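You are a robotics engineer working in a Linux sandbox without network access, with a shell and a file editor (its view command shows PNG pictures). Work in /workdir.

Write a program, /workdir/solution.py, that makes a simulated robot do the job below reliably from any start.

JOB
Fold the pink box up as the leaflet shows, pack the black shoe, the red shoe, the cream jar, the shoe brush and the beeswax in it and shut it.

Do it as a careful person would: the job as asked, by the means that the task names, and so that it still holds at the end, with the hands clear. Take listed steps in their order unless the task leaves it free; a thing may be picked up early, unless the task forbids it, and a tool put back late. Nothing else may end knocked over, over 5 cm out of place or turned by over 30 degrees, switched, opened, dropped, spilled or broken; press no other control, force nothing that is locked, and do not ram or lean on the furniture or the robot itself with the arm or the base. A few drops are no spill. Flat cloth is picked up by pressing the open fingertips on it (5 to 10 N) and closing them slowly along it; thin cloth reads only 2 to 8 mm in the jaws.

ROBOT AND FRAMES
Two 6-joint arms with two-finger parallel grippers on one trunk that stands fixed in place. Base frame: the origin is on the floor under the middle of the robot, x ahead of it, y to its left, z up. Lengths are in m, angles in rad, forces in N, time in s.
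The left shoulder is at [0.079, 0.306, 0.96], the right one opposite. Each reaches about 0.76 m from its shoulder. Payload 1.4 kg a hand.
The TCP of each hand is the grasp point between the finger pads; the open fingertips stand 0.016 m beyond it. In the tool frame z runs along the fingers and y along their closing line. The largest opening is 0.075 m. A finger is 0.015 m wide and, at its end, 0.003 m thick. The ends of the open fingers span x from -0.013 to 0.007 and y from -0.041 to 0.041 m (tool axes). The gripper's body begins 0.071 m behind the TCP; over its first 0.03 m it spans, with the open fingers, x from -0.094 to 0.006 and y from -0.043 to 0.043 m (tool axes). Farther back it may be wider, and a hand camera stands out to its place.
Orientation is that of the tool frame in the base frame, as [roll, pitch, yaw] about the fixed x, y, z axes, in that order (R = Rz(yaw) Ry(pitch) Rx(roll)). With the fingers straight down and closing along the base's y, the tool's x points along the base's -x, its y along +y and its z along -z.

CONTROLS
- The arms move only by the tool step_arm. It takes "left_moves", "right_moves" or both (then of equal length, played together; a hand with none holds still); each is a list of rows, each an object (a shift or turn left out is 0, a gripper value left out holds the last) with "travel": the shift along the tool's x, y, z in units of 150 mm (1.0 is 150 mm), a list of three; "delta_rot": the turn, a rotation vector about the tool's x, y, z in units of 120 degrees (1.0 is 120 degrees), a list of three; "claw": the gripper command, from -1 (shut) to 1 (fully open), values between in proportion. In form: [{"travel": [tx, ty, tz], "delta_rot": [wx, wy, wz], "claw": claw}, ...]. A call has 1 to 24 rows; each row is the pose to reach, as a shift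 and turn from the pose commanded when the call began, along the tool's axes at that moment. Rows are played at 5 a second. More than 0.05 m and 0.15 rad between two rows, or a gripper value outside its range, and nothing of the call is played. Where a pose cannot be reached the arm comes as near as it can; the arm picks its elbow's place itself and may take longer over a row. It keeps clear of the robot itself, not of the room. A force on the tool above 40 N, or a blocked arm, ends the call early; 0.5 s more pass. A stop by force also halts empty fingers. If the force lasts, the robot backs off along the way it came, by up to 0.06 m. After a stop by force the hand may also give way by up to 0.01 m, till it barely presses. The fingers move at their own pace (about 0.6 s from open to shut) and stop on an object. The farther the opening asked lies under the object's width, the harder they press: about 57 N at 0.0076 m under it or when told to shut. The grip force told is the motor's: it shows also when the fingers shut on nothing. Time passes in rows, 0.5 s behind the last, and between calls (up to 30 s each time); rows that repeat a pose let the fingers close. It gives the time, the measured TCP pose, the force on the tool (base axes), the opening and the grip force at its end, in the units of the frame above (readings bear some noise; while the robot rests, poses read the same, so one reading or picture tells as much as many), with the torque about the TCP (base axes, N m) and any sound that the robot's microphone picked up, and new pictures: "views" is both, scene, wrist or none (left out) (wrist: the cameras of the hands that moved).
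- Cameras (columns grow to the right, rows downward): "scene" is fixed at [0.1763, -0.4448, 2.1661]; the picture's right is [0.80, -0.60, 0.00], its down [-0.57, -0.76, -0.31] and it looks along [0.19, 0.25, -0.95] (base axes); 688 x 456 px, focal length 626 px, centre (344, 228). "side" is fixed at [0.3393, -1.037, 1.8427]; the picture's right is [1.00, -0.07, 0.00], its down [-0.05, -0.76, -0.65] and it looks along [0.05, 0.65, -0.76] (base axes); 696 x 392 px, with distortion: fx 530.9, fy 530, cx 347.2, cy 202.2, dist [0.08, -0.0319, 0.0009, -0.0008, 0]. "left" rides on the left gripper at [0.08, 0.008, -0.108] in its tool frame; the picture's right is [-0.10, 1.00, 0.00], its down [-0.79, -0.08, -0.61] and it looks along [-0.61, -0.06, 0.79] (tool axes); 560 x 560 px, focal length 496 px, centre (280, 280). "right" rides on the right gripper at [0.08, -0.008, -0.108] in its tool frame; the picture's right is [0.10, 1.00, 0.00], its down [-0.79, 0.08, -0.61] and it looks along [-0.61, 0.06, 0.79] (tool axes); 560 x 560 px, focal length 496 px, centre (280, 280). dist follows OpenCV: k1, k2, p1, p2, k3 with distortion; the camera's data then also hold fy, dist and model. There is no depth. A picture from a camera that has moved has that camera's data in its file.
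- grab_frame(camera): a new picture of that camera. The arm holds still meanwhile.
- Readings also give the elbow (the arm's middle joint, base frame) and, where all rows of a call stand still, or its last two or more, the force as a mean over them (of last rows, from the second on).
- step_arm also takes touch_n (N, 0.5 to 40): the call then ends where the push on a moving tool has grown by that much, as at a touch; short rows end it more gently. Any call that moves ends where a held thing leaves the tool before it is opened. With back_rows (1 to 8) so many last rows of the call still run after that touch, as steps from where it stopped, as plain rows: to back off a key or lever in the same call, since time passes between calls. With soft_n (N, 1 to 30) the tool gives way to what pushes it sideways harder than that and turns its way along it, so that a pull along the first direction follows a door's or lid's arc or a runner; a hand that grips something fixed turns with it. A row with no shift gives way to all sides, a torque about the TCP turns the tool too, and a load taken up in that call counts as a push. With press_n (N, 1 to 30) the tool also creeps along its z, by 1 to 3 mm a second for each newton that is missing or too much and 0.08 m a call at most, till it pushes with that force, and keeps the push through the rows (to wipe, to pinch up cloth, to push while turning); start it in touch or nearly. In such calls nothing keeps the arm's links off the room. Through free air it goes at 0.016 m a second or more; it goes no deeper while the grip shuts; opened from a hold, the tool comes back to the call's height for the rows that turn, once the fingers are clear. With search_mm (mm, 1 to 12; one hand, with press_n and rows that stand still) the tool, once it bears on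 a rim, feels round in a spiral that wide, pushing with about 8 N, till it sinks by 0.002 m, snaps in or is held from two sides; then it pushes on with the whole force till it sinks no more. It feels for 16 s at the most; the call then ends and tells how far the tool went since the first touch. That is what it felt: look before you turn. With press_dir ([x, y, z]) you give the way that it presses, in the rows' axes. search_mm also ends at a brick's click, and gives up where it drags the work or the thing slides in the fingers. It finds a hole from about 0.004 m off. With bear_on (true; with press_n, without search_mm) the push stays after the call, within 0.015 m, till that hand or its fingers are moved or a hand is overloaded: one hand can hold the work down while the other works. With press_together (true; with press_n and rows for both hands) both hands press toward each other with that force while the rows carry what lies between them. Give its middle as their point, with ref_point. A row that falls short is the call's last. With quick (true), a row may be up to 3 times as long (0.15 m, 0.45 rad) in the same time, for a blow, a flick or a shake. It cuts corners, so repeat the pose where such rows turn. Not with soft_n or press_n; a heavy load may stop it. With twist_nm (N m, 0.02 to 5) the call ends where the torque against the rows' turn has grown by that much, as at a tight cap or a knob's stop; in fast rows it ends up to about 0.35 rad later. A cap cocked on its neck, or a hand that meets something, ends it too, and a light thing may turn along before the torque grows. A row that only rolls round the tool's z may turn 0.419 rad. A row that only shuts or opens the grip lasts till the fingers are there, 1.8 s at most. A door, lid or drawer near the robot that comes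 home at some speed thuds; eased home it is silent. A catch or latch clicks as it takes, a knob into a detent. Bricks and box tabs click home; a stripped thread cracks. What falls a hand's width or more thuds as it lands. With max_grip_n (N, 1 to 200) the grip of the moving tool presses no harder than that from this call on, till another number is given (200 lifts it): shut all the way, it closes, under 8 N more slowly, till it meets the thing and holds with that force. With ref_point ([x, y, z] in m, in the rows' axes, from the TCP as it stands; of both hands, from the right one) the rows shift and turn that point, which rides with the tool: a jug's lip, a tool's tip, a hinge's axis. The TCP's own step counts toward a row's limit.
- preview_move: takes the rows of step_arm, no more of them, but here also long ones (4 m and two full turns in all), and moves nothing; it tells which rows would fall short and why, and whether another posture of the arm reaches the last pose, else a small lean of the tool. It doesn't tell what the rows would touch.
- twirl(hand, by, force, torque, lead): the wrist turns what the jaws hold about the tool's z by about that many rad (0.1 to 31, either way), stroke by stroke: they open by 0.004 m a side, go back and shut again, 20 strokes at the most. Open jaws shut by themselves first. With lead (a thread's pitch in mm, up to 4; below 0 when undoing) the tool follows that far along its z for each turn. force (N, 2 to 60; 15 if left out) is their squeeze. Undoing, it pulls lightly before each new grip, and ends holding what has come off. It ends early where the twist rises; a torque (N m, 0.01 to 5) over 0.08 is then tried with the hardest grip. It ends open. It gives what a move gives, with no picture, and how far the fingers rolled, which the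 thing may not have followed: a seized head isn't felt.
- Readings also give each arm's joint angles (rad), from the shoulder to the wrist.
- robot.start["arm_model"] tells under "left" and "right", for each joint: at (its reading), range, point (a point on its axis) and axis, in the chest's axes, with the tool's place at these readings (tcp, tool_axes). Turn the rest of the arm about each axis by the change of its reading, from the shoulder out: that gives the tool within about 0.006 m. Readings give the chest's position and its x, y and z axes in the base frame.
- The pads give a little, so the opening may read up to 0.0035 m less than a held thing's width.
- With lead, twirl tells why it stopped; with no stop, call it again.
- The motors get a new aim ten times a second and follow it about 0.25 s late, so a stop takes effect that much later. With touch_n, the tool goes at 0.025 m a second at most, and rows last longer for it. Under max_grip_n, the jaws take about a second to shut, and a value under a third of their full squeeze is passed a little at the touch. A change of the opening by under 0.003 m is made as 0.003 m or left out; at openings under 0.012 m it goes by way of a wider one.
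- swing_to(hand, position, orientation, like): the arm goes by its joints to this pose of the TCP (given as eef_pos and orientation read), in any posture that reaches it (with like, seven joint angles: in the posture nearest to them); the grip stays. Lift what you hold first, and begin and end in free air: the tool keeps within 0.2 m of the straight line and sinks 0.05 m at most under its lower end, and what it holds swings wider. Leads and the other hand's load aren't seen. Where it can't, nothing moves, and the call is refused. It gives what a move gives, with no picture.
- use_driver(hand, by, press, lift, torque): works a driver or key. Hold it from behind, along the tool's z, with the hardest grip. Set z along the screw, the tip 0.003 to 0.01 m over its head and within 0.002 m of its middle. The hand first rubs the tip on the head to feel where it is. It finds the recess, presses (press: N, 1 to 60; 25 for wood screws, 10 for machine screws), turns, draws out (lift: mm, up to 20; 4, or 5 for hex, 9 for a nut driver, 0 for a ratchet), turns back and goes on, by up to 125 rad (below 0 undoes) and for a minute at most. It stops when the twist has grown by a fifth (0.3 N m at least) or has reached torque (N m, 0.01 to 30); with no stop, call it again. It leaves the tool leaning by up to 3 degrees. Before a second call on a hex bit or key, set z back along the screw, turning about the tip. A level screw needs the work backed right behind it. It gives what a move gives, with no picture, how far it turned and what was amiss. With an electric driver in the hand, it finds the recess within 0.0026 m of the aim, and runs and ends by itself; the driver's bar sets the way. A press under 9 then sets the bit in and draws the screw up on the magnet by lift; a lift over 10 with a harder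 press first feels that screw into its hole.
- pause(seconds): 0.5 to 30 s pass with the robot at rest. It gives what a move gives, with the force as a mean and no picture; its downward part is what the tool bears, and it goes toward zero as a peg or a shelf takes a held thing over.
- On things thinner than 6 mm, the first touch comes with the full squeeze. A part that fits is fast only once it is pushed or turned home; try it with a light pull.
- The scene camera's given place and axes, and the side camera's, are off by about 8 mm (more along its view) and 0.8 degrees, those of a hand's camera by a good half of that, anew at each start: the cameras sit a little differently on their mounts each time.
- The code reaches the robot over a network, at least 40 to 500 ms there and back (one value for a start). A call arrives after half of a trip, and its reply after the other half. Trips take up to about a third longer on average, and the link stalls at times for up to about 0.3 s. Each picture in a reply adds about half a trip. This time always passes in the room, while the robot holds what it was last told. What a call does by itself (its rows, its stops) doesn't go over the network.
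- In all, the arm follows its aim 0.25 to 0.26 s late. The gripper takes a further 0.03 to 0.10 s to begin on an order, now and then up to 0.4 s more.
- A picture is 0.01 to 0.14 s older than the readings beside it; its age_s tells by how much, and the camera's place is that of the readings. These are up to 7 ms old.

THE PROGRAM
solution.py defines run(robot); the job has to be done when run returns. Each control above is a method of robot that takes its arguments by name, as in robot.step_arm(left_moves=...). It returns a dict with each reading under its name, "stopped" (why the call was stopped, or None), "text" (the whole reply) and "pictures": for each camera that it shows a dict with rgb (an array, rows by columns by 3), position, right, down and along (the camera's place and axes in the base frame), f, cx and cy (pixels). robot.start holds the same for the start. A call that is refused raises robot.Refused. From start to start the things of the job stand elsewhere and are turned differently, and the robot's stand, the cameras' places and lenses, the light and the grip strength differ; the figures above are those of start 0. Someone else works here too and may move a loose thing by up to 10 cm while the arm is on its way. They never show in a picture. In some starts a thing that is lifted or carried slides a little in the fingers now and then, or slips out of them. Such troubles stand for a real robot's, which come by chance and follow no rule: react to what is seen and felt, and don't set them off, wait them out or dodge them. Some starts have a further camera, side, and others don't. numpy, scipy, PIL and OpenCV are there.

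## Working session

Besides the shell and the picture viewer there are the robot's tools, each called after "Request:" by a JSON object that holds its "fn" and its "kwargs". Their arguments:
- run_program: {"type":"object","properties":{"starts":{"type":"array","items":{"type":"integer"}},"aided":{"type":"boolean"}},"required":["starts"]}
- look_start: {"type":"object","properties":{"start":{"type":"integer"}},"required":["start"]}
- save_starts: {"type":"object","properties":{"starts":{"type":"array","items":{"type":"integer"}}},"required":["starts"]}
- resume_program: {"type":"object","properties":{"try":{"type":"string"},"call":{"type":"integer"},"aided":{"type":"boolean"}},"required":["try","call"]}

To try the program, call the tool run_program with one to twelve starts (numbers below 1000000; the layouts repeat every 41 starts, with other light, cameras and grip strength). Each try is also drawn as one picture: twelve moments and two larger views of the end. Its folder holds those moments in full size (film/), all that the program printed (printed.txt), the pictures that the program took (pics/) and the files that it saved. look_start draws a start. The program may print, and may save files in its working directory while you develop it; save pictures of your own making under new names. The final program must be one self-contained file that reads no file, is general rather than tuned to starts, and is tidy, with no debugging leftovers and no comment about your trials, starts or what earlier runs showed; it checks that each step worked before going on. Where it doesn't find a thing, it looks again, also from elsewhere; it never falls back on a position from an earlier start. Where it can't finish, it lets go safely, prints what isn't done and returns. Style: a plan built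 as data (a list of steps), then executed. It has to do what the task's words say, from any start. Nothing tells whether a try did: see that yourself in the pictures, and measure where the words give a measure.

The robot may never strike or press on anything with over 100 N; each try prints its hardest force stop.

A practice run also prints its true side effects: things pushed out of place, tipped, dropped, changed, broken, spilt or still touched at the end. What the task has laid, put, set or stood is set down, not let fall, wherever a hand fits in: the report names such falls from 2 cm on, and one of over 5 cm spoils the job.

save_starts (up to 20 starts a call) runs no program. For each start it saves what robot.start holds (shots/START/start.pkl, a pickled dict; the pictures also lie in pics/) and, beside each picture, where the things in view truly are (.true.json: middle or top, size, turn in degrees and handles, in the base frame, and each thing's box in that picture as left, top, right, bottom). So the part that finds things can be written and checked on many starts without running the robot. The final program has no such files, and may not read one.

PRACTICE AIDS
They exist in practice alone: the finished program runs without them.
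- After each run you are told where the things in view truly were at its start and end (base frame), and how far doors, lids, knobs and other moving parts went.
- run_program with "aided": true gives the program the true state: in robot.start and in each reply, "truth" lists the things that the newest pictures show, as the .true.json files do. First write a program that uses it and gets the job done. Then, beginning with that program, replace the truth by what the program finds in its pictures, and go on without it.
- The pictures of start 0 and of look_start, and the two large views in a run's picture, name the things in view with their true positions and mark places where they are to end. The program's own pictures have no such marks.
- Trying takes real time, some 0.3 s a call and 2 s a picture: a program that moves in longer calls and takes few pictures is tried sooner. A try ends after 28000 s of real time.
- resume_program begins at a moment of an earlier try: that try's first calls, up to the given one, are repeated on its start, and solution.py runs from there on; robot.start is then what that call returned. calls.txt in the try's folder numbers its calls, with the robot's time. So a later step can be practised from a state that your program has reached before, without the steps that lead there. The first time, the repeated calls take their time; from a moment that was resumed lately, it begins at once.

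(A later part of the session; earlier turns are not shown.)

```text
truly, at the end (base frame, m): pink box middle [0.341, -0.017, 0.741], turned 7.0 degrees; black shoe middle [0.391, -0.04, 0.758], turned -83.0 degrees; pink box inside top [0.341, -0.015, 0.743], turned 7.0 degrees; red shoe middle [0.388, 0.02, 0.758], turned 101.0 degrees; cream jar middle [0.263, -0.046, 0.758], turned -60.0 degrees; shoe brush middle [0.275, 0.019, 0.756], turned 108.0 degrees; beeswax middle [0.308, -0.043, 0.754], turned 99.0 degrees; orange last forepart middle [0.326, -0.545, 0.767], turned -90.0 degrees; red last forepart middle [0.327, -0.63, 0.767], turned -90.0 degrees; green last forepart middle [0.326, -0.715, 0.767], turned -90.0 degrees; yellow last forepart middle [0.471, -0.63, 0.767], turned -90.0 degrees; blue last forepart middle [0.471, -0.715, 0.767], turned -90.0 degrees
truly, parts that move: pink box inner wall turns from 90 (shut) to 0 (open) degrees: 0 at the start, 0 to 110.7 on the way, 96.2 at the end; pink box left front ear turns from 90 (shut) to 0 (open) degrees: 0 at the start, -41.8 to 153 on the way, 89.5 at the end; pink box lid flap turns from 90 (shut) to 0 (open) degrees: 0 at the start, -0.1 to 115.7 on the way, 83.6 at the end; pink box wall top turns from 90 (shut) to 0 (open) degrees: -0 at the start, -0.1 to 99 on the way, 82.7 at the end; pink box front wall turns from 90 (shut) to 0 (open) degrees: -0 at the start, -1.3 to 91.5 on the way, 89.3 at the end; pink box left lid wing turns from 90 (shut) to 0 (open) degrees: 0 at the start, -0.2 to 149 on the way, 87.4 at the end; pink box lid turns from 90 (shut) to 0 (open) degrees: -0 at the start, -1.1 to 95.8 on the way, 95.8 at the end; pink box left back ear turns from 90 (shut)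 to 0 (open) degrees: 0 at the start, -42.4 to 152 on the way, 89.3 at the end
Setback: a move was stopped (stopped in row 5 (right hand): the held thing left the tool; the commanded pose is now the measured one)
Setback: a move was stopped (stopped in row 15 (right hand): the held thing left the tool; the commanded pose is now the measured one)
Setback: the shoe brush is not where it was
The box is folded, packed and shut.

start 334: the program ran to its end; ended at 1684 s after 1003 calls; force stops 0; side effects: none; picture: runs/113_start334/film.png
truly, at the start (base frame, m): pink box middle [0.483, -0.178, 0.741], turned 7.0 degrees; black shoe middle [0.408, 0.159, 0.755], turned 143.0 degrees; pink box inside top [0.482, -0.177, 0.743], turned 7.0 degrees; red shoe middle [0.589, 0.224, 0.755], turned -122.0 degrees; cream jar middle [0.662, -0.381, 0.755], turned 91.0 degrees; shoe brush middle [0.43, -0.528, 0.753], turned -74.0 degrees; beeswax middle [0.407, -0.408, 0.751], turned 18.0 degrees; pink box left front ear middle [0.353, -0.286, 0.741], turned to 0.0 degrees (shut 90.0, open 0.0); pink box left lid wing middle [0.33, -0.019, 0.741], turned to 0.0 degrees (shut 90.0, open 0.0); pink box left side middle [0.342, -0.196, 0.741], turned to 0.0 degrees (shut 90.0, open 0.0); pink box left back ear middle [0.331, -0.107, 0.741], turned to 0.0 degrees (shut 90.0, open 0.0); pink box front wall middle [0.494, -0.268, 0.741], turned to -0.0 degrees (shut 90.0, open 0.0); pink box wall top middle [0.497, -0.291, 0.741], turned to -0.0 degrees (shut 90.0, open 0.0); pink box inner wall middle [0.499, -0.314, 0.741], turned to 0.0 degrees (shut 90.0, open 0.0); pink box lid middle [0.461, -0.005, 0.741], turned to -0.0 degrees (shut 90.0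, open 0.0); pink box lid flap middle [0.452, 0.074, 0.741], turned to 0.0 degrees (shut 90.0, open 0.0)
truly, at the end (base frame, m): pink box middle [0.427, 0.145, 0.741], turned 37.0 degrees; black shoe middle [0.48, 0.159, 0.758], turned 128.0 degrees; pink box inside top [0.426, 0.146, 0.743], turned 37.0 degrees; cream jar middle [0.375, 0.079, 0.758], turned 159.0 degrees; shoe brush middle [0.356, 0.141, 0.756], turned -53.0 degrees; beeswax middle [0.409, 0.106, 0.754], turned 123.0 degrees; orange last forepart middle [0.426, -0.595, 0.767], turned -90.0 degrees; red last forepart middle [0.427, -0.68, 0.767], turned -90.0 degrees; green last forepart middle [0.426, -0.765, 0.767], turned -90.0 degrees; yellow last forepart middle [0.571, -0.68, 0.767], turned -90.0 degrees
truly, parts that move: pink box left front ear turns from 90 (shut) to 0 (open) degrees: 0 at the start, -38 to 152.7 on the way, 89.5 at the end; pink box left lid wing turns from 90 (shut) to 0 (open) degrees: 0 at the start, 0 to 149.3 on the way, 87.3 at the end; pink box left side turns from 90 (shut) to 0 (open) degrees: 0 at the start, 0 to 150.4 on the way, 89.4 at the end; pink box left back ear turns from 90 (shut) to 0 (open) degrees: 0 at the start, -38.5 to 151.6 on the way, 89.3 at the end; pink box front wall turns from 90 (shut) to 0 (open) degrees: -0 at the start, -0.1 to 91.4 on the way, 89.3 at the end; pink box wall top turns from 90 (shut) to 0 (open) degrees: -0 at the start, -0.2 to 98.5 on the way, 83.2 at the end; pink box inner wall turns from 90 (shut) to 0 (open) degrees: 0 at the start, 0 to 110.9 on the way, 95.7 at the end; pink box lid turns from 90 (shut) to 0 (open) degrees: -0 at the start, -1 to 95.9 on the way, 95.8 at the end
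Setback: the left side is not between the jaws
Setback: the beeswax is not where it was
Setback: the fingers came down on the black shoe
The box is folded, packed and shut.

start 335: the program ran to its end; ended at 939 s after 588 calls; force stops 1, the hardest at 40 N; side effects: none; picture: runs/113_start335/film.png
truly, at the start (base frame, m): pink box middle [0.485, -0.169, 0.741], turned 12.0 degrees; black shoe middle [0.36, 0.208, 0.755], turned -85.0 degrees; pink box inside top [0.485, -0.168, 0.743], turned 12.0 degrees; red shoe middle [0.583, 0.215, 0.755], turned 178.0 degrees; cream jar middle [0.438, -0.402, 0.755], turned 103.0 degrees; shoe brush middle [0.62, -0.454, 0.753], turned -61.0 degrees; beeswax middle [0.522, -0.384, 0.751], turned 82.0 degrees; pink box left lid wing middle [0.319, -0.024, 0.741], turned to 0.0 degrees (shut 90.0, open 0.0); orange last forepart middle [0.376, -0.595, 0.767], turned -90.0 degrees; red last forepart middle [0.377, -0.68, 0.767], turned -90.0 degrees; pink box left back ear middle [0.328, -0.112, 0.741], turned to 0.0 degrees (shut 90.0, open 0.0); pink box lid flap middle [0.432, 0.08, 0.741], turned to 0.0 degrees (shut 90.0, open 0.0); pink box lid middle [0.449, 0.001, 0.741], turned to 0.0 degrees (shut 90.0, open 0.0); green last forepart middle [0.376, -0.765, 0.767], turned -90.0 degrees; pink box back wall middle [0.466, -0.081, 0.741], turned to -0.0 degrees (shut 90.0, open 0.0); pink box left side middle [0.346, -0.199, 0.741], turned to 0.0 degrees (shut 90.0, open 0.0)
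truly, at the end (base frame, m): pink box middle [-0.142, -0.528, 0.053], turned -166.0 degrees; black shoe middle [0.271, -0.409, 0.755], turned 178.0 degrees; red shoe middle [0.352, -0.257, 0.755], turned -120.0 degrees; cream jar middle [0.438, -0.402, 0.755], turned 103.0 degrees; shoe brush middle [0.62, -0.454, 0.753], turned -61.0 degrees; beeswax middle [0.522, -0.384, 0.751], turned 82.0 degrees; orange last forepart middle [0.376, -0.595, 0.767], turned -90.0 degrees; red last forepart middle [0.377, -0.68, 0.767], turned -90.0 degrees; green last forepart middle [0.376, -0.765, 0.767], turned -90.0 degrees; yellow last forepart middle [0.521, -0.68, 0.767], turned -90.0 degrees; blue last forepart middle [0.521, -0.765, 0.767], turned -90.0 degrees
truly, parts that move: pink box left lid wing turns from 90 (shut) to 0 (open) degrees: 0 at the start, 0 to 0.3 on the way, 0.3 at the end; pink box left back ear turns from 90 (shut) to 0 (open) degrees: 0 at the start, -24.6 to 152.3 on the way, 88.8 at the end; pink box lid flap turns from 90 (shut) to 0 (open) degrees: 0 at the start, 0 to 0.1 on the way, 0.1 at the end; pink box lid turns from 90 (shut) to 0 (open) degrees: 0 at the start, -0.3 to 1.2 on the way, 0.3 at the end; pink box back wall turns from 90 (shut) to 0 (open) degrees: -0 at the start, -1.6 to 1.4 on the way, -0.4 at the end; pink box left side turns from 90 (shut) to 0 (open) degrees: 0 at the start, 0 to 146.2 on the way, 89.5 at the end; pink box left front ear turns from 90 (shut) to 0 (open) degrees: 0 at the start, -24.2 to 152.6 on the way, 88.8 at the end; pink box right lid wing turns from 90 (shut) to 0 (open) degrees: 0 at the start, 0 to 0.7 on the way, 0.6 at the end
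Setback: an arm cannot follow its way
Setback: a move was stopped (stopped in row 9 (left hand): the force on the tool passed its limit at 40 N (the readings are from after the stop); the commanded pose is now the measured one)
Setback: the box is not where it was
Setback: the box is not where it was
Setback: the box is not where it was
Setback: the box is not where it was
Setback: the box cannot be made out
Setback: the box is not where it was
Setback: the box is not where it was
Setback: the box is not where it was
Setback: the box is not where it was
Setback: the box is not where it was
Setback: the box is not where it was
Setback: the box is not where it was
Not done: fold the front wall up, over and into its slots; raise the back wall with the lid; fold the lid's wings in; fold the lid's flap in; pack the things; shut the lid

start 336: the program ran to its end; ended at 1617 s after 908 calls; force stops 0; side effects: none; picture: runs/113_start336/film.png
truly, at the start (base frame, m): pink box middle [0.448, -0.113, 0.741], turned -9.0 degrees; black shoe middle [0.326, 0.24, 0.755], turned 161.0 degrees; pink box inside top [0.448, -0.111, 0.743], turned -9.0 degrees; red shoe middle [0.476, 0.307, 0.755], turned 16.0 degrees; cream jar middle [0.582, -0.389, 0.755], turned 127.0 degrees; shoe brush middle [0.335, -0.324, 0.753], turned 19.0 degrees; beeswax middle [0.319, -0.42, 0.751], turned 46.0 degrees; pink box left back ear middle [0.321, -0.003, 0.741], turned to 0.0 degrees (shut 90.0, open 0.0); red last forepart middle [0.377, -0.58, 0.767], turned -90.0 degrees; pink box left lid wing middle [0.344, 0.082, 0.741], turned to 0.0 degrees (shut 90.0, open 0.0); orange last forepart middle [0.376, -0.495, 0.767], turned -90.0 degrees; green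 last forepart middle [0.376, -0.665, 0.767], turned -90.0 degrees; pink box left side middle [0.307, -0.091, 0.741], turned to 0.0 degrees (shut 90.0, open 0.0); pink box back wall middle [0.461, -0.024, 0.741], turned to -0.0 degrees (shut 90.0, open 0.0); pink box lid middle [0.474, 0.06, 0.741], turned to -0.0 degrees (shut 90.0, open 0.0); pink box left front ear middle [0.294, -0.182, 0.741], turned to 0.0 degrees (shut 90.0, open 0.0)
truly, at the end (base frame, m): pink box middle [0.425, 0.069, 0.741], turned 29.0 degrees; black shoe middle [0.475, 0.069, 0.758], turned -60.0 degrees; pink box inside top [0.424, 0.071, 0.743], turned 29.0 degrees; red shoe middle [0.448, 0.123, 0.758], turned 121.0 degrees; cream jar middle [0.363, 0.014, 0.758], turned 86.0 degrees; shoe brush middle [0.352, 0.078, 0.756], turned 119.0 degrees; beeswax middle [0.401, 0.035, 0.754], turned 118.0 degrees; red last forepart middle [0.377, -0.58, 0.767], turned -90.0 degrees; orange last forepart middle [0.376, -0.495, 0.767], turned -90.0 degrees; green last forepart middle [0.376, -0.665, 0.767], turned -90.0 degrees; yellow last forepart middle [0.521, -0.58, 0.767], turned -90.0 degrees; blue last forepart middle [0.521, -0.665, 0.767], turned -90.0 degrees
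truly, parts that move: pink box left back ear turns from 90 (shut) to 0 (open) degrees: 0 at the start, -39.9 to 152.8 on the way, 89.3 at the end; pink box left lid wing turns from 90 (shut) to 0 (open) degrees: 0 at the start, 0 to 149.1 on the way, 87.4 at the end; pink box left side turns from 90 (shut) to 0 (open) degrees: 0 at the start, 0 to 150.6 on the way, 89.8 at the end; pink box back wall turns from 90 (shut) to 0 (open) degrees: -0 at the start, -4.2 to 90.7 on the way, 87.1 at the end; pink box lid turns from 90 (shut) to 0 (open) degrees: -0 at the start, -1.4 to 95.8 on the way, 95.8 at the end; pink box left front ear turns from 90 (shut) to 0 (open) degrees: 0 at the start, -39.3 to 152.7 on the way, 89.5 at the end; pink box inner wall turns from 90 (shut) to 0 (open) degrees: 0 at the start, 0 to 108.6 on the way, 98.1 at the end; pink box wall top turns from 90 (shut) to 0 (open) degrees: -0 at the start, -0.2 to 97.5 on the way, 80.8 at the end
Setback: the black shoe is not where it was
Setback: the box is not where it was
The box is folded, packed and shut.

start 337: the program ran to its end; ended at 1423 s after 837 calls; force stops 0; side effects: none; picture: runs/113_start337/film.png
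truly, at the start (base frame, m): pink box middle [0.335, -0.152, 0.741], turned -16.0 degrees; black shoe middle [0.217, 0.212, 0.755], turned 11.0 degrees; pink box inside top [0.335, -0.151, 0.743], turned -16.0 degrees; red shoe middle [0.358, 0.228, 0.755], turned -77.0 degrees; cream jar middle [0.243, -0.359, 0.755], turned 52.0 degrees; shoe brush middle [0.33, -0.414, 0.753], turned -164.0 degrees; beeswax middle [0.479, -0.36, 0.751], turned 32.0 degrees; pink box left back ear middle [0.222, -0.028, 0.741], turned to 0.0 degrees (shut 90.0, open 0.0); pink box inner wall middle [0.298, -0.284, 0.741], turned to 0.0 degrees (shut 90.0, open 0.0); pink box wall top middle [0.304, -0.262, 0.741], turned to -0.0 degrees (shut 90.0, open 0.0); pink box left lid wing middle [0.255, 0.054, 0.741], turned to 0.0 degrees (shut 90.0, open 0.0); pink box front wall middle [0.31, -0.239, 0.741], turned to -0.0 degrees (shut 90.0, open 0.0); pink box back wall middle [0.359, -0.066, 0.741], turned to -0.0 degrees (shut 90.0, open 0.0); pink box lid middle [0.382, 0.016, 0.741], turned to -0.0 degrees (shut 90.0, open 0.0); pink box left side middle [0.198, -0.114, 0.741], turned to 0.0 degrees (shut 90.0, open 0.0); pink box right front ear middle [0.447, -0.279, 0.741], turned to 0.0 degrees (shut 90.0, open 0.0)
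truly, at the end (base frame, m): pink box middle [0.402, 0.084, 0.741], turned 29.0 degrees; black shoe middle [0.452, 0.083, 0.758], turned -60.0 degrees; pink box inside top [0.401, 0.085, 0.743], turned 29.0 degrees; red shoe middle [0.427, 0.131, 0.758], turned -61.0 degrees; cream jar middle [0.341, 0.027, 0.758], turned 153.0 degrees; shoe brush middle [0.333, 0.088, 0.756], turned -61.0 degrees; beeswax middle [0.379, 0.047, 0.754], turned 121.0 degrees; orange last forepart middle [0.276, -0.545, 0.767], turned -90.0 degrees; red last forepart middle [0.277, -0.63, 0.767], turned -90.0 degrees; green last forepart middle [0.276, -0.715, 0.767], turned -90.0 degrees; yellow last forepart middle [0.421, -0.63, 0.767], turned -90.0 degrees; blue last forepart middle [0.421, -0.715, 0.767], turned -90.0 degrees
truly, parts that move: pink box left back ear turns from 90 (shut) to 0 (open) degrees: 0 at the start, -41.2 to 152.4 on the way, 89.3 at the end; pink box inner wall turns from 90 (shut) to 0 (open) degrees: 0 at the start, 0 to 111.4 on the way, 95.8 at the end; pink box wall top turns from 90 (shut) to 0 (open) degrees: -0 at the start, -0 to 97.8 on the way, 83.1 at the end; pink box left lid wing turns from 90 (shut) to 0 (open) degrees: 0 at the start, 0 to 149.3 on the way, 87.3 at the end; pink box front wall turns from 90 (shut) to 0 (open) degrees: -0 at the start, -4.1 to 90.9 on the way, 89.3 at the end; pink box back wall turns from 90 (shut) to 0 (open) degrees: -0 at the start, -6.8 to 90.7 on the way, 87.1 at the end; pink box lid turns from 90 (shut) to 0 (open) degrees: -0 at the start, -1.4 to 95.8 on the way, 95.8 at the end; pink box left side turns from 90 (shut) to 0 (open) degrees: 0 at the start, 0 to 151 on the way, 89.6 at the end
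Setback: the hands cannot move the box on
The box is folded, packed and shut.

start 338: the program ran to its end; ended at 1661 s after 1018 calls; force stops 0; side effects: none; picture: runs/113_start338/film.png
truly, at the start (base frame, m): pink box middle [0.417, -0.117, 0.741], turned 5.0 degrees; black shoe middle [0.445, 0.213, 0.755], turned -152.0 degrees; pink box inside top [0.417, -0.115, 0.743], turned 5.0 degrees; red shoe middle [0.311, 0.245, 0.755], turned 97.0 degrees; cream jar middle [0.306, -0.409, 0.755], turned 86.0 degrees; shoe brush middle [0.638, -0.334, 0.753], turned 178.0 degrees; beeswax middle [0.438, -0.346, 0.751], turned 115.0 degrees; pink box left lid wing middle [0.269, 0.047, 0.741], turned to 0.0 degrees (shut 90.0, open 0.0); pink box left back ear middle [0.267, -0.041, 0.741], turned to 0.0 degrees (shut 90.0, open 0.0); pink box lid middle [0.401, 0.057, 0.741], turned to -0.0 degrees (shut 90.0, open 0.0); pink box back wall middle [0.409, -0.028, 0.741], turned to -0.0 degrees (shut 90.0, open 0.0); pink box lid flap middle [0.394, 0.137, 0.741], turned to 0.0 degrees (shut 90.0, open 0.0); pink box left front ear middle [0.284, -0.221, 0.741], turned to 0.0 degrees (shut 90.0, open 0.0); pink box left side middle [0.275, -0.13, 0.741], turned to 0.0 degrees (shut 90.0, open 0.0); pink box inner wall middle [0.429, -0.253, 0.741], turned to 0.0 degrees (shut 90.0, open 0.0); pink box wall top middle [0.427, -0.23, 0.741], turned to -0.0 degrees (shut 90.0, open 0.0)
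truly, at the end (base frame, m): pink box middle [0.306, 0.016, 0.741], turned -180.0 degrees; black shoe middle [0.264, 0.039, 0.758], turned -90.0 degrees; pink box inside top [0.306, 0.014, 0.743], turned -180.0 degrees; red shoe middle [0.261, -0.012, 0.758], turned 91.0 degrees; cream jar middle [0.384, 0.033, 0.758], turned 56.0 degrees; shoe brush middle [0.367, -0.022, 0.756], turned -89.0 degrees; beeswax middle [0.341, 0.037, 0.754], turned -90.0 degrees; orange last forepart middle [0.326, -0.545, 0.767], turned -90.0 degrees; red last forepart middle [0.327, -0.63, 0.767], turned -90.0 degrees; green last forepart middle [0.326, -0.715, 0.767], turned -90.0 degrees; yellow last forepart middle [0.471, -0.63, 0.767], turned -90.0 degrees; blue last forepart middle [0.471, -0.715, 0.767], turned -90.0 degrees
truly, parts that move: pink box left lid wing turns from 90 (shut) to 0 (open) degrees: 0 at the start, 0 to 148.6 on the way, 86.8 at the end; pink box left back ear turns from 90 (shut) to 0 (open) degrees: 0 at the start, -22.6 to 152.9 on the way, 89.5 at the end; pink box lid turns from 90 (shut) to 0 (open) degrees: -0 at the start, -2.4 to 95.8 on the way, 95.8 at the end; pink box back wall turns from 90 (shut) to 0 (open) degrees: -0 at the start, -2.5 to 90.6 on the way, 87.1 at the end; pink box lid flap turns from 90 (shut) to 0 (open) degrees: 0 at the start, 0 to 116.3 on the way, 83.7 at the end; pink box left front ear turns from 90 (shut) to 0 (open) degrees: 0 at the start, -22.1 to 152.1 on the way, 89.5 at the end; pink box left side turns from 90 (shut) to 0 (open) degrees: 0 at the start, 0 to 145.5 on the way, 88.8 at the end; pink box inner wall turns from 90 (shut) to 0 (open) degrees: 0 at the start, 0 to 110.9 on the way, 98.4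 at the end
Setback: the left side slipped off the finger
Setback: the left side slipped off the finger
Setback: the shoe brush is not where it was
The box is folded, packed and shut.
```

```bash
cd /workdir; cat v/alldry_out.txt | cut -c1-110; grep -n "Setback\|== " runs/113_start335/log.txt | cut -c1-200 | head -70
```

```text
0 ok | calls 493 cpu 28 legs 10 aside 3 setbacks 0 long 0 scores 21 17 14 14 22 20 19 16 17 22 13 13 18 22 15 
1 ok | calls 454 cpu 32 legs 7 aside 5 setbacks 0 long 0 scores 22 20 14 14 22 19 19 16 13 22 13 13 18 22 15 1
2 ok | calls 449 cpu 31 legs 8 aside 2 setbacks 0 long 0 scores 17 20 14 14 22 22 19 16 18 22 13 13 16 18 16 1
3 ok | calls 515 cpu 36 legs 9 aside 12 setbacks 0 long 0 scores 22 16 14 14 22 20 19 16 17 22 13 13 16 22 15 
4 ok | calls 471 cpu 37 legs 9 aside 7 setbacks 0 long 0 scores 18 22 14 14 22 22 19 16 13 22 15 13 19 22 15 1
5 ok | calls 496 cpu 64 legs 10 aside 11 setbacks 0 long 0 scores 22 17 14 14 22 19 19 16 13 22 13 13 20 22 18
6 ok | calls 482 cpu 101 legs 10 aside 9 setbacks 0 long 0 scores 21 17 14 14 22 20 19 16 13 20 13 13 18 19 22
7 ok | calls 458 cpu 87 legs 9 aside 5 setbacks 0 long 0 scores 17 20 14 14 22 22 19 16 18 22 13 13 16 18 18 1
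8 ok | calls 478 cpu 43 legs 10 aside 3 setbacks 0 long 0 scores 22 20 14 14 22 18 19 20 18 22 13 13 16 20 15 
9 ok | calls 514 cpu 39 legs 11 aside 3 setbacks 0 long 0 scores 20 22 14 14 22 19 19 16 13 22 13 13 18 18 18 
10 ok | calls 486 cpu 36 legs 8 aside 10 setbacks 0 long 0 scores 17 20 14 14 22 22 19 16 13 22 13 13 18 22 15
11 ok | calls 501 cpu 34 legs 11 aside 10 setbacks 0 long 0 scores 22 16 14 14 22 20 19 16 18 22 13 13 20 19 1
12 ok | calls 467 cpu 26 legs 10 aside 2 setbacks 0 long 0 scores 19 22 14 14 22 22 19 16 13 22 13 13 20 22 15
13 ok | calls 511 cpu 35 legs 10 aside 7 setbacks 0 long 0 scores 22 20 14 14 22 22 19 16 17 14 13 13 18 18 15
14 ok | calls 471 cpu 27 legs 10 aside 3 setbacks 0 long 0 scores 19 22 14 14 22 22 19 16 13 22 13 13 20 22 12
15 ok | calls 476 cpu 25 legs 10 aside 3 setbacks 0 long 0 scores 20 22 14 14 19 22 19 16 13 22 13 13 20 17 15
16 ok | calls 463 cpu 31 legs 9 aside 2 setbacks 0 long 0 scores 18 22 14 14 22 22 19 16 18 22 13 13 16 18 15 
17 ok | calls 474 cpu 29 legs 10 aside 2 setbacks 0 long 0 scores 18 22 14 14 22 22 17 20 17 22 13 13 17 18 19
18 ok | calls 482 cpu 32 legs 9 aside 6 setbacks 0 long 0 scores 18 22 14 14 22 22 22 19 13 22 13 13 20 20 17 
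19 ok | calls 452 cpu 41 legs 7 aside 2 setbacks 0 long 0 scores 22 18 14 14 22 19 19 16 13 22 13 13 20 22 15 
20 ok | calls 456 cpu 34 legs 9 aside 2 setbacks 0 long 0 scores 18 18 14 14 22 19 19 16 13 22 13 13 20 22 19 
21 ok | calls 470 cpu 28 legs 9 aside 2 setbacks 0 long 0 scores 18 22 14 14 22 20 19 21 17 22 13 13 19 22 18 
22 ok | calls 450 cpu 37 legs 8 aside 6 setbacks 0 long 0 scores 20 20 14 14 19 22 19 16 13 22 13 13 19 18 22 
23 ok | calls 503 cpu 47 legs 10 aside 6 setbacks 0 long 0 scores 22 16 14 14 22 20 19 16 13 20 13 13 18 19 22
24 ok | calls 490 cpu 41 legs 10 aside 6 setbacks 0 long 0 scores 22 20 14 14 18 19 19 16 13 22 13 13 18 19 17
25 ok | calls 451 cpu 34 legs 6 aside 5 setbacks 0 long 0 scores 21 17 14 14 22 17 19 19 13 22 13 13 20 22 18 
26 ok | calls 452 cpu 34 legs 8 aside 2 setbacks 0 long 0 scores 17 20 14 14 22 22 19 16 18 22 13 13 16 21 18 
27 ok | calls 472 cpu 36 legs 8 aside 10 setbacks 0 long 0 scores 19 22 14 14 22 22 19 16 13 22 13 13 20 22 15
28 ok | calls 479 cpu 35 legs 10 aside 3 setbacks 0 long 0 scores 22 18 14 14 22 22 19 16 18 22 13 13 16 20 22
29 ok | calls 458 cpu 35 legs 9 aside 5 setbacks 0 long 0 scores 21 17 14 14 22 20 19 16 13 20 13 13 18 22 18 
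30 ok | calls 474 cpu 40 legs 9 aside 6 setbacks 0 long 0 scores 18 22 14 14 22 22 19 16 18 22 13 13 16 20 18 
31 ok | calls 478 cpu 29 legs 9 aside 3 setbacks 0 long 0 scores 19 22 14 14 22 22 19 16 13 22 13 13 18 19 22 
32 ok | calls 460 cpu 43 legs 9 aside 2 setbacks 0 long 0 scores 22 16 14 14 22 22 19 16 18 22 13 13 16 18 18 
33 ok | calls 455 cpu 39 legs 9 aside 1 setbacks 0 long 0 scores 18 22 14 14 22 22 19 20 18 22 13 13 16 20 13 
34 ok | calls 458 cpu 35 legs 9 aside 2 setbacks 0 long 0 scores 18 22 14 14 22 22 19 16 13 22 13 13 20 22 15 
35 ok | calls 453 cpu 31 legs 8 aside 2 setbacks 0 long 0 scores 17 20 14 14 22 22 19 16 18 22 13 13 16 19 18 
36 ok | calls 501 cpu 36 legs 11 aside 7 setbacks 0 long 0 scores 22 17 14 14 22 22 20 19 17 22 13 13 16 22 15
37 ok | calls 467 cpu 31 legs 8 aside 2 setbacks 0 long 0 scores 22 20 14 14 22 19 19 16 13 22 13 13 20 22 17 
38 ok | calls 478 cpu 31 legs 10 aside 2 setbacks 0 long 0 scores 21 17 14 14 22 20 19 16 13 20 13 13 18 22 13
39 ok | calls 473 cpu 28 legs 8 aside 3 setbacks 0 long 0 scores 19 22 14 14 22 22 19 16 13 22 13 13 20 20 22 
40 ok | calls 481 cpu 36 legs 9 aside 8 setbacks 0 long 0 scores 22 16 14 14 22 19 17 19 13 22 13 13 20 18 13 
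1:== STAGE 0 calibrate the arms
23:Setback: an arm cannot follow its way
39:== STAGE 1 bring the things within reach
40:== draw red shoe Rake left c2 [589. 218. -90.] -160.828080842636
45:== STAGE 2 fold up the sides
47:== station [ 390. -120.  105.] 2.73
48:== leg [ 491.5 -165.2   12.4] [ 390. -120.  105.] 20 of 20 [(array([-105.,   88.]), 30), (array([-100., -140.]), 15)]
54:== leg [ 401.7 -101.4   97.6] [ 390. -120.  105.] 3 of 3 [(array([142.,  88.]), 0), (array([-105.,  -91.]), 0)]
59:== DO right side score 21 at [ 393.5 -115.7  102. ] SideStroke l{sense-1, along0, pitch20} Hold r{}
77:== DO left side score 17 at [ 394.1 -114.8  102. ] SideStroke r{sense1, along0, pitch10} Hold l{}
93:== DO left side score 14 at [ 393.6 -115.7  102. ] Clamp r{sense1, along0, pitch0}
114:== station [ 390. -120.  105.] 0.48
115:== DO right side score 11 at [ 396.3 -115.   101.9] Clamp r{sense-1, along0, pitch-10}
129:== STAGE 3 fold the four ears in
131:== DO right front ear score 21 at [ 401.1 -107.6  101.3] Grip l{pitch105, sense1} Hold r{}
144:== DO right back ear score 19 at [ 401.1 -107.6  101.3] Grip l{pitch-120, sense-1} Hold r{}
157:== station [ 430. -105.   60.] 1.68
158:== leg [ 399.  -105.8  102.8] [ 430. -105.   60.] 10 of 10 right
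165:== DO left front ear score 22 at [ 429.5 -103.6   60.2] Grip r{pitch-90, sense-1} Hold l{}
178:== DO left back ear score 19 at [ 429.1 -104.4   60.2] Grip r{pitch90, sense1} Hold l{}
190:== STAGE 4 fold the front wall up, over and into its slots
192:== station [350.    0.    7.5] 0.35
193:== leg [ 428.7 -104.9   60.1] [350.    0.    7.5] 12 of 12 left
194:== aside black shoe 14 right [363. 211.   7.] [ 283. -402.   90.]
204:== leg [ 428.1 -106.1   60.1] [350.    0.    7.5] 12 of 12 left
210:== DO front wall score 18 at [350.9   1.5   7.6] Roll r{sense1, along0, pitch10} Hold l{}
234:Setback: a move was stopped (stopped in row 9 (left hand): the force on the tool passed its limit at 40 N (the readings are from after the stop); the commanded pose is now the measured one)
240:== DO front wall score 18 at [351.2   2.2   7.6] Roll r{sense1, along0, pitch10} Hold l{}
245:Setback: the box is not where it was
251:== station [350.   45.    7.5] 0.71
252:== leg [351.2   2.2   7.6] [350.   45.    7.5] 4 of 4 left
256:Setback: the box is not where it was
262:== station [340.  90.   0.] 0.63
263:== leg [351.2   2.2   7.6] [340.  90.  -0.] 6 of 6 left
267:Setback: the box is not where it was
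273:== station [350.   40.    7.5] 0.57
274:== leg [351.2   2.2   7.6] [350.   40.    7.5] 3 of 3 left
278:Setback: the box is not where it was
284:== station [390.   0. -15.] 0.51
285:== leg [351.2   2.2   7.6] [390.   0. -15.] 6 of 6 right
286:== aside red shoe -2 left [552.  202.3 -75. ] [ 358. -252.  150.]
297:Setback: the box cannot be made out
303:== station [390.   45.   -7.5] 0.68
304:== leg [351.2   2.2   7.6] [390.   45.   -7.5] 5 of 5 left
308:Setback: the box is not where it was
314:== station [390.  90. -15.] 0.55
315:== leg [351.2   2.2   7.6] [390.  90. -15.] 6 of 6 right
319:Setback: the box is not where it was
325:== station [380.  -40.   -7.5] 0.68
326:== leg [351.2   2.2   7.6] [380.  -40.   -7.5] 5 of 5 right
330:Setback: the box is not where it was
336:== station [350.  80.   0.] 0.53
337:== leg [351.2   2.2   7.6] [350.  80.  -0.] 5 of 5 left
341:Setback: the box is not where it was
347:== station [350.   0. -15.] 0.53
348:== leg [351.2   2.2   7.6] [350.   0. -15.] 6 of 6 left
352:Setback: the box is not where it was
358:== station [350.  40. -15.] 0.49
359:== leg [351.2   2.2   7.6] [350.  40. -15.] 6 of 6 left
363:Setback: the box is not where it was
369:== station [370.  -55.   -7.5] 0.50
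370:== leg [351.2   2.2   7.6] [370.  -55.   -7.5] 5 of 5 right
374:Setback: the box is not where it was
```

View /workdir/runs/113_start335/film.png

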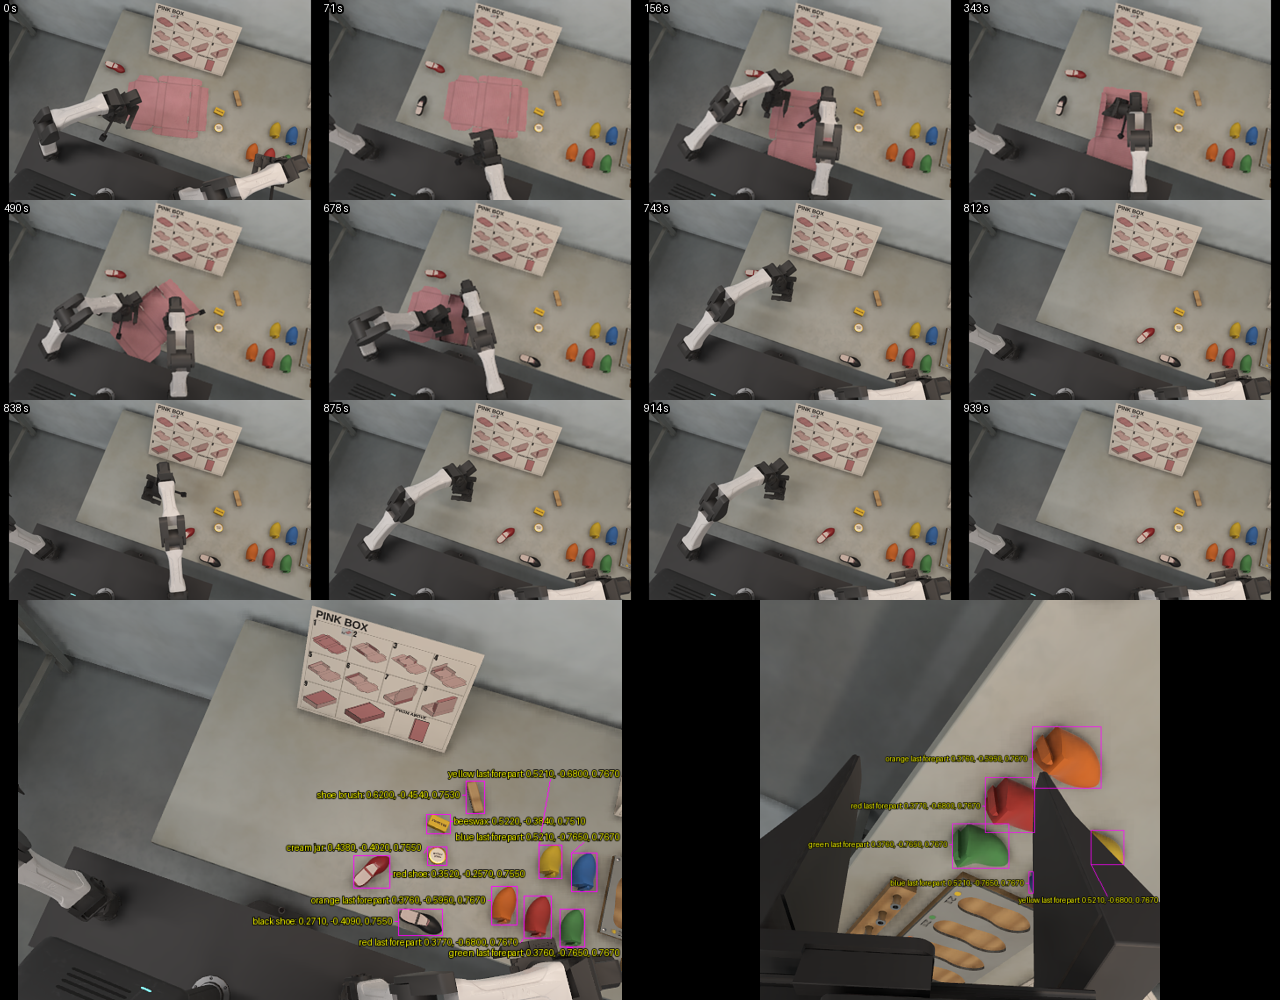

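```bash
cd /workdir && sed -n 208,246p runs/113_start335/log.txt | cut -c1-230; awk '$2>690 && $2<735' runs/113_start335/calls.txt | head -5; head -3 runs/113_start335/calls.txt | cut -c1-200
```

```text
    see 373 scene 0.91
  survey [350.9   1.5   7.6] SL94 SR90 FL90 FR94 BL90 BR88 | 347 -2 z742 yaw7 t0  missing [] red[5 4] cre[8 2] sho[8 4] bee[8 4] bla[9 0]
== DO front wall score 18 at [350.9   1.5   7.6] Roll r{sense1, along0, pitch10} Hold l{}
    see 377 left 0.93
  check ['left', 'right'] True [1.6 0.1]
  379 hold miss [-2.7 -0.2 -1.3] P [  0.7  -3.  -21.3] g74.8/0 SL87 FL89 BL89 BR88
    see 381 right 0.98
  check ['right', 'left'] True [2.3 0.1]
  389 anch tip [90.4 -1.7] P [-7.   0.  -1.8] g54.2/0 SL87 FL89 BL89 BR88
  391 rel tip [96.5  3.6] P [-0.2  0.1 -0.5] g54.8/0 SL87 FL89 BL89 BR88
  397 anch tip [90.2 -1. ] P [-4.7 -0.1 -2.2] g54.2/0 SL87 FL89 BL89 BR88
  398 45 tip [63.8 58.3] P [-4.7 -0.   0.2] g54.4/0 SL87 FL89 BL89 BR88 FW36 WT11 IW9
  402 95 tip [-4.1 77.6] P [-2.2  0.4  0.5] g54.8/0 SL87 FL90 FR90 BL89 FW90 WT7 IW6
  403 ('tip', 30, '30') tip [-16.2  73.8] P [-5.5  0.3 -3.1] g54.2/0 SL87 FL106 FR107 BL89 FW91 WT18 IW12
  404 ('tip', 45, '41') tip [-22.1  70. ] P [-5.  -0.  -5.1] g54.4/0 SL86 FL107 FR107 BL89 FW91 WT29 IW12
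  405 ('tip', 60, '51') tip [-26.6  65.2] P [-3.  -0.4 -6.8] g54.6/0 SL86 FL107 FR107 BL89 FW91 WT39 IW12
  406 ('tip', 75, '62') tip [-29.   58.3] P [-0.9 -0.6 -8. ] g54.8/0 SL87 FL101 FR101 BL89 FW91 WT52 IW12
  407 ('more', 1.5, '72') tip [-31.9  52. ] P [-0.6 -0.1 -6.7] g54.8/0 SL87 FL98 FR98 BL89 FW91 WT63 IW12
  408 ('tip', 90, '86') tip [-30.4  43.4] P [ 1.3 -0.3 -6.1] g55.0/1 SL88 FL93 FR93 BL89 FW89 WT79 IW12
  409 ('down', 36) tip [-28.   33.8] P [ 0.9 -0.4 -7.3] g42.2/0 SL90 FL90 FR90 BL89 FW87 WT98 IW12
  410 ('down', 31) tip [-27.   30.8] P [ 0.8 -0.7 -9.9] g42.2/1 SL90 FL90 FR90 BL89 FW87 WT98 IW18
  411 ('down', 25) tip [-25.3  26.2] P [  0.6  -0.6 -10.6] g42.2/0 SL90 FL90 FR90 BL89 FW88 WT98 IW28
  412 ('down', 19) tip [-26.5  20.8] P [ 1.3 -0.5 -9.5] g42.2/1 SL90 FL90 FR90 BL89 FW88 WT98 IW35
  413 ('down', 13) tip [-26.1  20.3] P [ 1.3 -0.5 -9.6] g42.4/1 SL90 FL90 FR90 BL89 FW88 WT98 IW36
  414 ('down', 13) tip [-31.2   1.6] P [ 3.1 -0.1 -5.2] g42.4/2 SL90 SR90 FL89 FR89 BL89 FW88 WT97 IW38
  !! 415 stopped in row 9 (left hand): the force on the tool passed its limit at 40 N (the readings are from after the stop); the commanded pose is now the measured one
Setback: a move was stopped (stopped in row 9 (left hand): the force on the tool passed its limit at 40 N (the readings are from after the stop); the commanded pose is now the measured one)
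    see 431 scene 0.00
    see 431 scene 0.01
    see 431 scene 0.03
    see 431 scene 0.00
CHECKPOINT 0431 call 431 t694 cpu40
== DO front wall score 18 at [351.2   2.2   7.6] Roll r{sense1, along0, pitch10} Hold l{}
    see 435 left 0.00
    see 437 right 0.00
    see 438 scene 0.00
  check ['left', 'right'] False [0. 0.]
Setback: the box is not where it was
    see 451 scene 0.00
427 691.7 s swing_to
428 693.5 s swing_to
429 694.5 s step_arm
430 694.5 s grab_frame
431 700.4 s swing_to
1 2.0 s swing_to
2 3.1 s swing_to
3 3.1 s grab_frame
```

```bash
cd /workdir && sed -n 405,430p runs/113_start335/calls.txt; ls runs/113_start335/film runs/113_start335/pics | head -40; ls runs/113_start335 | head -50 | tr '\n' ' '; sed -n 1,140p dev.py
```

```text
405 664.3 s step_arm
406 665.7 s step_arm
407 667.0 s step_arm
408 668.4 s step_arm
409 669.6 s step_arm
410 670.5 s step_arm
411 671.3 s step_arm
412 672.0 s step_arm
413 673.2 s step_arm
414 675.4 s step_arm
415 676.6 s step_arm
416 677.9 s step_arm
417 679.1 s step_arm
418 680.3 s step_arm
419 681.4 s step_arm
420 682.6 s step_arm
421 683.7 s step_arm
422 685.1 s step_arm
423 686.2 s step_arm
424 687.4 s step_arm
425 688.6 s step_arm
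426 689.7 s step_arm
427 691.7 s swing_to
428 693.5 s swing_to
429 694.5 s step_arm
430 694.5 s grab_frame
runs/113_start335/film:
00_0s.png
01_71s.png
02_156s.png
03_343s.png
04_490s.png
05_678s.png
06_743s.png
07_812s.png
08_838s.png
09_875s.png
10_914s.png
11_939s.png

runs/113_start335/pics:
000_left.json
000_left.png
000_right.json
000_right.png
000_scene.json
000_scene.png
000_side.json
000_side.png
003_scene.json
003_scene.png
007_left.json
007_left.png
011_left.json
011_left.png
015_left.json
015_left.png
018_left.json
018_left.png
022_left.json
022_left.png
025_left.json
025_left.png
030_left.json
030_left.png
032_scene.json
calls.txt ck_0080.pkl ck_0153.pkl ck_0189.pkl ck_0216.pkl ck_0238.pkl ck_0260.pkl ck_0278.pkl ck_0311.pkl ck_0330.pkl ck_0431.pkl ck_0451.pkl ck_0461.pkl ck_0471.pkl ck_0481.pkl ck_0510.pkl ck_0521.pkl ck_0532.pkl ck_0543.pkl ck_0554.pkl ck_0566.pkl ck_0577.pkl film film.png log.txt pics printed.txt solution.py view_0003.pkl view_0006.pkl view_0010.pkl view_0013.pkl view_0016.pkl view_0019.pkl view_0022.pkl view_0026.pkl view_0028.pkl view_0029.pkl view_0030.pkl view_0033.pkl view_0042.pkl view_0043.pkl view_0046.pkl view_0049.pkl view_0052.pkl view_0056.pkl view_0059.pkl view_0063.pkl view_0066.pkl view_0068.pkl import pickle, base64, sys, time
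np.set_printoptions(precision=1, suppress=True, linewidth=200)
SHORT = {'pink box '+k: v for k, v in {'left side':'SL','right side':'SR','left front ear':'FL','right front ear':'FR','left back ear':'BL','right back ear':'BR','front wall':'FW','wall top':'WT','inner wall':'IW','back wall':'BW','lid':'LID','left lid wing':'WL','right lid wing':'WR','lid flap':'FLAP'}.items()}
class DEV: truth = {}; seen = []; calls = 0; cell = None; resume = None; stage = 0; until = 99; log = None; views = True; t0 = time.process_time()
_print = print
def print(*a, **k):
    """Everything goes to log.txt; only the outline is printed."""
    if DEV.log is None: DEV.log = open('log.txt', 'w')
    _print(*a, file=DEV.log, flush=True)
    if not str(a[0]).startswith(('  ', ' ', '==', 'CHECK')): _print(*a)
def _take(r):
    if r.get('truth'): DEV.seen = [t['name'] for t in r['truth']]
    for t in r.get('truth') or []: DEV.truth[t['name']] = t
_call = Cell.call
def _devcall(s, name, **a):
    DEV.calls += 1; DEV.cell = s
    try: r = _call(s, name, **a)
    except s.robot.Refused as e: print('  REFUSED', DEV.calls, name, str(e)[:200]); raise
    _take(r)
    for l in r['text'].split('\n'):
        if name != 'preview_move' and not l.startswith(('left_', 'right_', 'time', 'chest', 'taken', 'stops so far', 'left joints allow', 'right joints allow')) and l.strip(): print('  !!', DEV.calls, l[:200])
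    return r
Cell.call = _devcall
_look = Cell.look
def _devlook(s, camera):
    v = _look(s, camera); w = s.world
    if DEV.views: pickle.dump(dict(camera=camera, focal=v.focal, centre=v.centre, mount=v.mount, joints=getattr(v, 'joints', None), gap=getattr(v, 'gap', None), state=w.state, cov=w.covariance.astype(np.float64), truth=dict(DEV.truth), seen=DEV.seen, call=DEV.calls, things=dict(s.things), packed=dict(s.packed), png=cv2.imencode('.png', v.raw)[1]), open('view_%04d.pkl' % DEV.calls, 'wb'))
    return v
Cell.look = _devlook
_vinit = View.__init__
def _devview(s, camera, picture, arm=None): _vinit(s, camera, picture, arm); s.raw = picture['rgb']
View.__init__ = _devview
_see_box = World.see_box
def _devsee(s, view, *a, **k):
    r = _see_box(s, view, *a, **k); print('    see', DEV.calls, view.camera, '%.2f' % r); return r
World.see_box = _devsee
def now(name):
    k = 'pink box '+name.replace(' wing', ' lid wing'); return DEV.truth[k]['now'] if k in DEV.seen else np.nan
def hinges(): return ' '.join('%s%.0f' % (v, DEV.truth[k]['now']) for k, v in SHORT.items() if k in DEV.seen and abs(DEV.truth[k]['now']) > 1.5)
def believed(w): return ' '.join('%s%.0f' % (v, w.angle(k[9:].replace('lid wing', 'wing'))) for k, v in SHORT.items() if abs(w.angle(k[9:].replace('lid wing', 'wing'))) > 1.5)
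def truebox():
    b = DEV.truth.get('pink box'); return '%.0f %.0f z%.0f yaw%.0f t%s' % (*np.array(b['centre'])*1000, b['yaw'], b['tilt']) if b else ''
def thing_errors(cell):
    poses = {**cell.things, **{n: cell.world.box() @ p for n, p in cell.packed.items()}}
    return ' '.join('%s%s' % (n[:3], np.round(p[:2, 3] - np.array(DEV.truth[n]['centre'][:2]) * 1000).astype(int)) for n, p in poses.items() if n in DEV.seen)
def checkpoint(cell, name):
    d = dict(world=cell.world.__dict__, arms={h: {k: (v.__dict__ if k == 'goal' else v) for k, v in a.__dict__.items() if k not in ('cell', 'sent')} for h, a in cell.arms.items()}, calls=DEV.calls, time=cell.readings['time'], stage=DEV.stage, truth=DEV.truth, extra={k: v for k, v in cell.__dict__.items() if k not in ('robot', 'readings', 'world', 'arms')})
    pickle.dump(d, open('ck_%s.pkl' % name, 'wb')); print('CHECKPOINT', name, 'call', DEV.calls, 't%.0f' % cell.readings['time'], 'cpu%.0f' % (time.process_time() - DEV.t0))
def begin(robot):
    _take(robot.start); cell = Cell(robot); DEV.cell = cell
    if DEV.resume:
        d = min((pickle.loads(base64.b64decode(r)) for r in DEV.resume), key=lambda d: abs(d.get('time', 0) - robot.start['time']) * ('time' in d) + sum(1000 * abs(np.array(t['centre']) - d['truth'][t['name']]['centre']).sum() for t in robot.start.get('truth') or [] if 'centre' in t and t['name'] in d['truth'])); cell.world.__dict__.update(d['world']); DEV.calls = d['calls']; DEV.stage = d.get('stage', 0); DEV.truth = {**d['truth'], **DEV.truth}; cell.__dict__.update(d['extra'])
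        for h, a in d['arms'].items():
            g = Pose(None); g.__dict__.update(a['goal']); cell.arms[h].__dict__.update(a, goal=g)
    return cell
def skip(cell, index, title):
    if index < DEV.stage or index > DEV.until: return True
    DEV.stage = index; print('== STAGE', index, title)
_easiest = easiest_first
def _deveasiest(cell, steps):
    checkpoint(cell, '%04d' % DEV.calls); return _easiest(cell, steps)
PLAN = [(t, _deveasiest if a is _easiest else a, s) for t, a, s in PLAN]
def note(step, score, ways):
    def par(way): return type(way).__name__ + ' ' + way.arm.hand[0] + str({k: round(float(v)) for k, v in way.__dict__.items() if k in ('sense', 'pitch', 'along', 'ahead', 'skew')}).replace("'", '').replace(': ', '') + ('%s c%.0f' % (way.kind, way.cost) if hasattr(way, 'kind') else '')
    print('== DO', step.name, 'score %.0f' % score, 'at', DEV.cell.world.state[:3], *map(par, ways))
def show(tag, f):
    if hasattr(f, 'place'): print(' ', DEV.calls, tag, 'tip', f.place(), 'P', f.arm.push() @ f.frame[:3,:3], 'g%.1f/%.0f' % (f.arm.gap(), f.arm.reading('grasp_force')), hinges())
    else: print(' ', DEV.calls, tag, 'miss', (f.arm.tool()-f.arm.goal.tool)[:3,3], 'P', f.arm.push(), 'g%.1f/%.0f' % (f.arm.gap(), f.arm.reading('grasp_force')), hinges())
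```

```bash
cd /workdir && python3 -c "
from PIL import Image
a=Image.open('runs/113_start335/film/05_678s.png'); print(a.size)
a.crop((120,130,460,420)).resize((1020,870),Image.LANCZOS).save('v/a.png')"; grep -n "down" runs/11[23]_start*/log.txt | grep "('down'" | awk -F: '{print $1, $3}' | cut -c6-130 | awk '{k=$1; a[k]=a[k] " | " $6 $7 $8 $9; } END {for (k in a) print k, a[k]}' | cut -c1-200 | sort | head -0; python3 - <<'EOF'
import re,glob
for f in sorted(glob.glob('/workdir/runs/11[0-3]_start*/log.txt')):
    out=[]
    for l in open(f):
        m=re.search(r"\('down', (\d+)\) tip \[\s*(\S+)\s+(\S+)\s*\] P \[\s*(\S+)\s+(\S+)\s+(\S+)\s*\].*IW(\d+)",l)
        if m and int(m[1])<=19: out.append('%s:(%.0f,%.0f) %.0fN IW%s'%(m[1],float(m[2]),float(m[3]),float(m[6]),m[7]))
    print(f[14:26],' '.join(out)[:190])
EOF
```

```text
(640, 400)
111_start264 19:(-27,16) -8N IW38
111_start269 19:(-27,19) -9N IW36 13:(-30,15) -7N IW37
111_start271 19:(-28,17) -8N IW36 13:(-32,8) -5N IW34
111_start275 19:(-25,21) -10N IW36 13:(-25,20) -9N IW36 13:(-30,1) -5N IW38
111_start276 19:(-25,21) -10N IW37 13:(-29,16) -8N IW39
111_start277 19:(-27,18) -9N IW36 13:(-32,9) -5N IW34
111_start278 19:(-25,20) -10N IW36 13:(-31,10) -6N IW37
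111_start279 19:(-25,21) -10N IW35 13:(-27,16) -8N IW39
111_start281 19:(-30,11) -6N IW39
111_start282 19:(-29,15) -7N IW38
111_start285 19:(-25,21) -10N IW35 13:(-26,18) -9N IW38 13:(-28,1) -4N IW43
111_start286 19:(-28,18) -8N IW37 13:(-32,13) -6N IW36
112_start287 19:(-26,21) -10N IW34 13:(-32,15) -7N IW35
112_start288 19:(-25,21) -10N IW33 13:(-26,20) -9N IW35 13:(-29,1) -6N IW41
112_start290 19:(-27,19) -9N IW37 13:(-30,11) -6N IW37
112_start302 19:(-28,16) -8N IW39
112_start308 19:(-33,14) -7N IW33
112_start309 19:(-29,15) -7N IW40
112_start313 19:(-26,19) -9N IW35 13:(-32,14) -7N IW35
112_start314 19:(-29,19) -9N IW35 13:(-35,2) -3N IW29
112_start319 19:(-24,21) -10N IW37 13:(-24,21) -10N IW38 13:(-26,1) -5N IW48
112_start321 19:(-28,17) -8N IW38 13:(-33,13) -6N IW34
112_start324 19:(-26,20) -9N IW36 13:(-30,14) -7N IW39
112_start325 19:(-34,9) -5N IW33
113_start287 19:(-30,12) -6N IW40
113_start314 19:(-36,9) -6N IW30
113_start324 19:(-29,16) -7N IW39
113_start325 19:(-33,8) -5N IW37
113_start330 19:(-30,14) -6N IW40
113_start332 19:(-28,18) -9N IW36 13:(-29,16) -8N IW38
113_start333 19:(-20,31) -15N IW17 13:(-24,28) -14N IW20 13:(-28,1) -4N IW42
113_start334 19:(-26,18) -9N IW39 13:(-31,8) -5N IW38
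113_start335 19:(-26,21) -10N IW35 13:(-26,20) -10N IW36 13:(-31,2) -5N IW38
113_start336 19:(-24,23) -11N IW34 13:(-25,21) -10N IW36 13:(-30,1) -5N IW41
113_start337 19:(-31,15) -7N IW38
113_start338 19:(-31,14) -7N IW37
```

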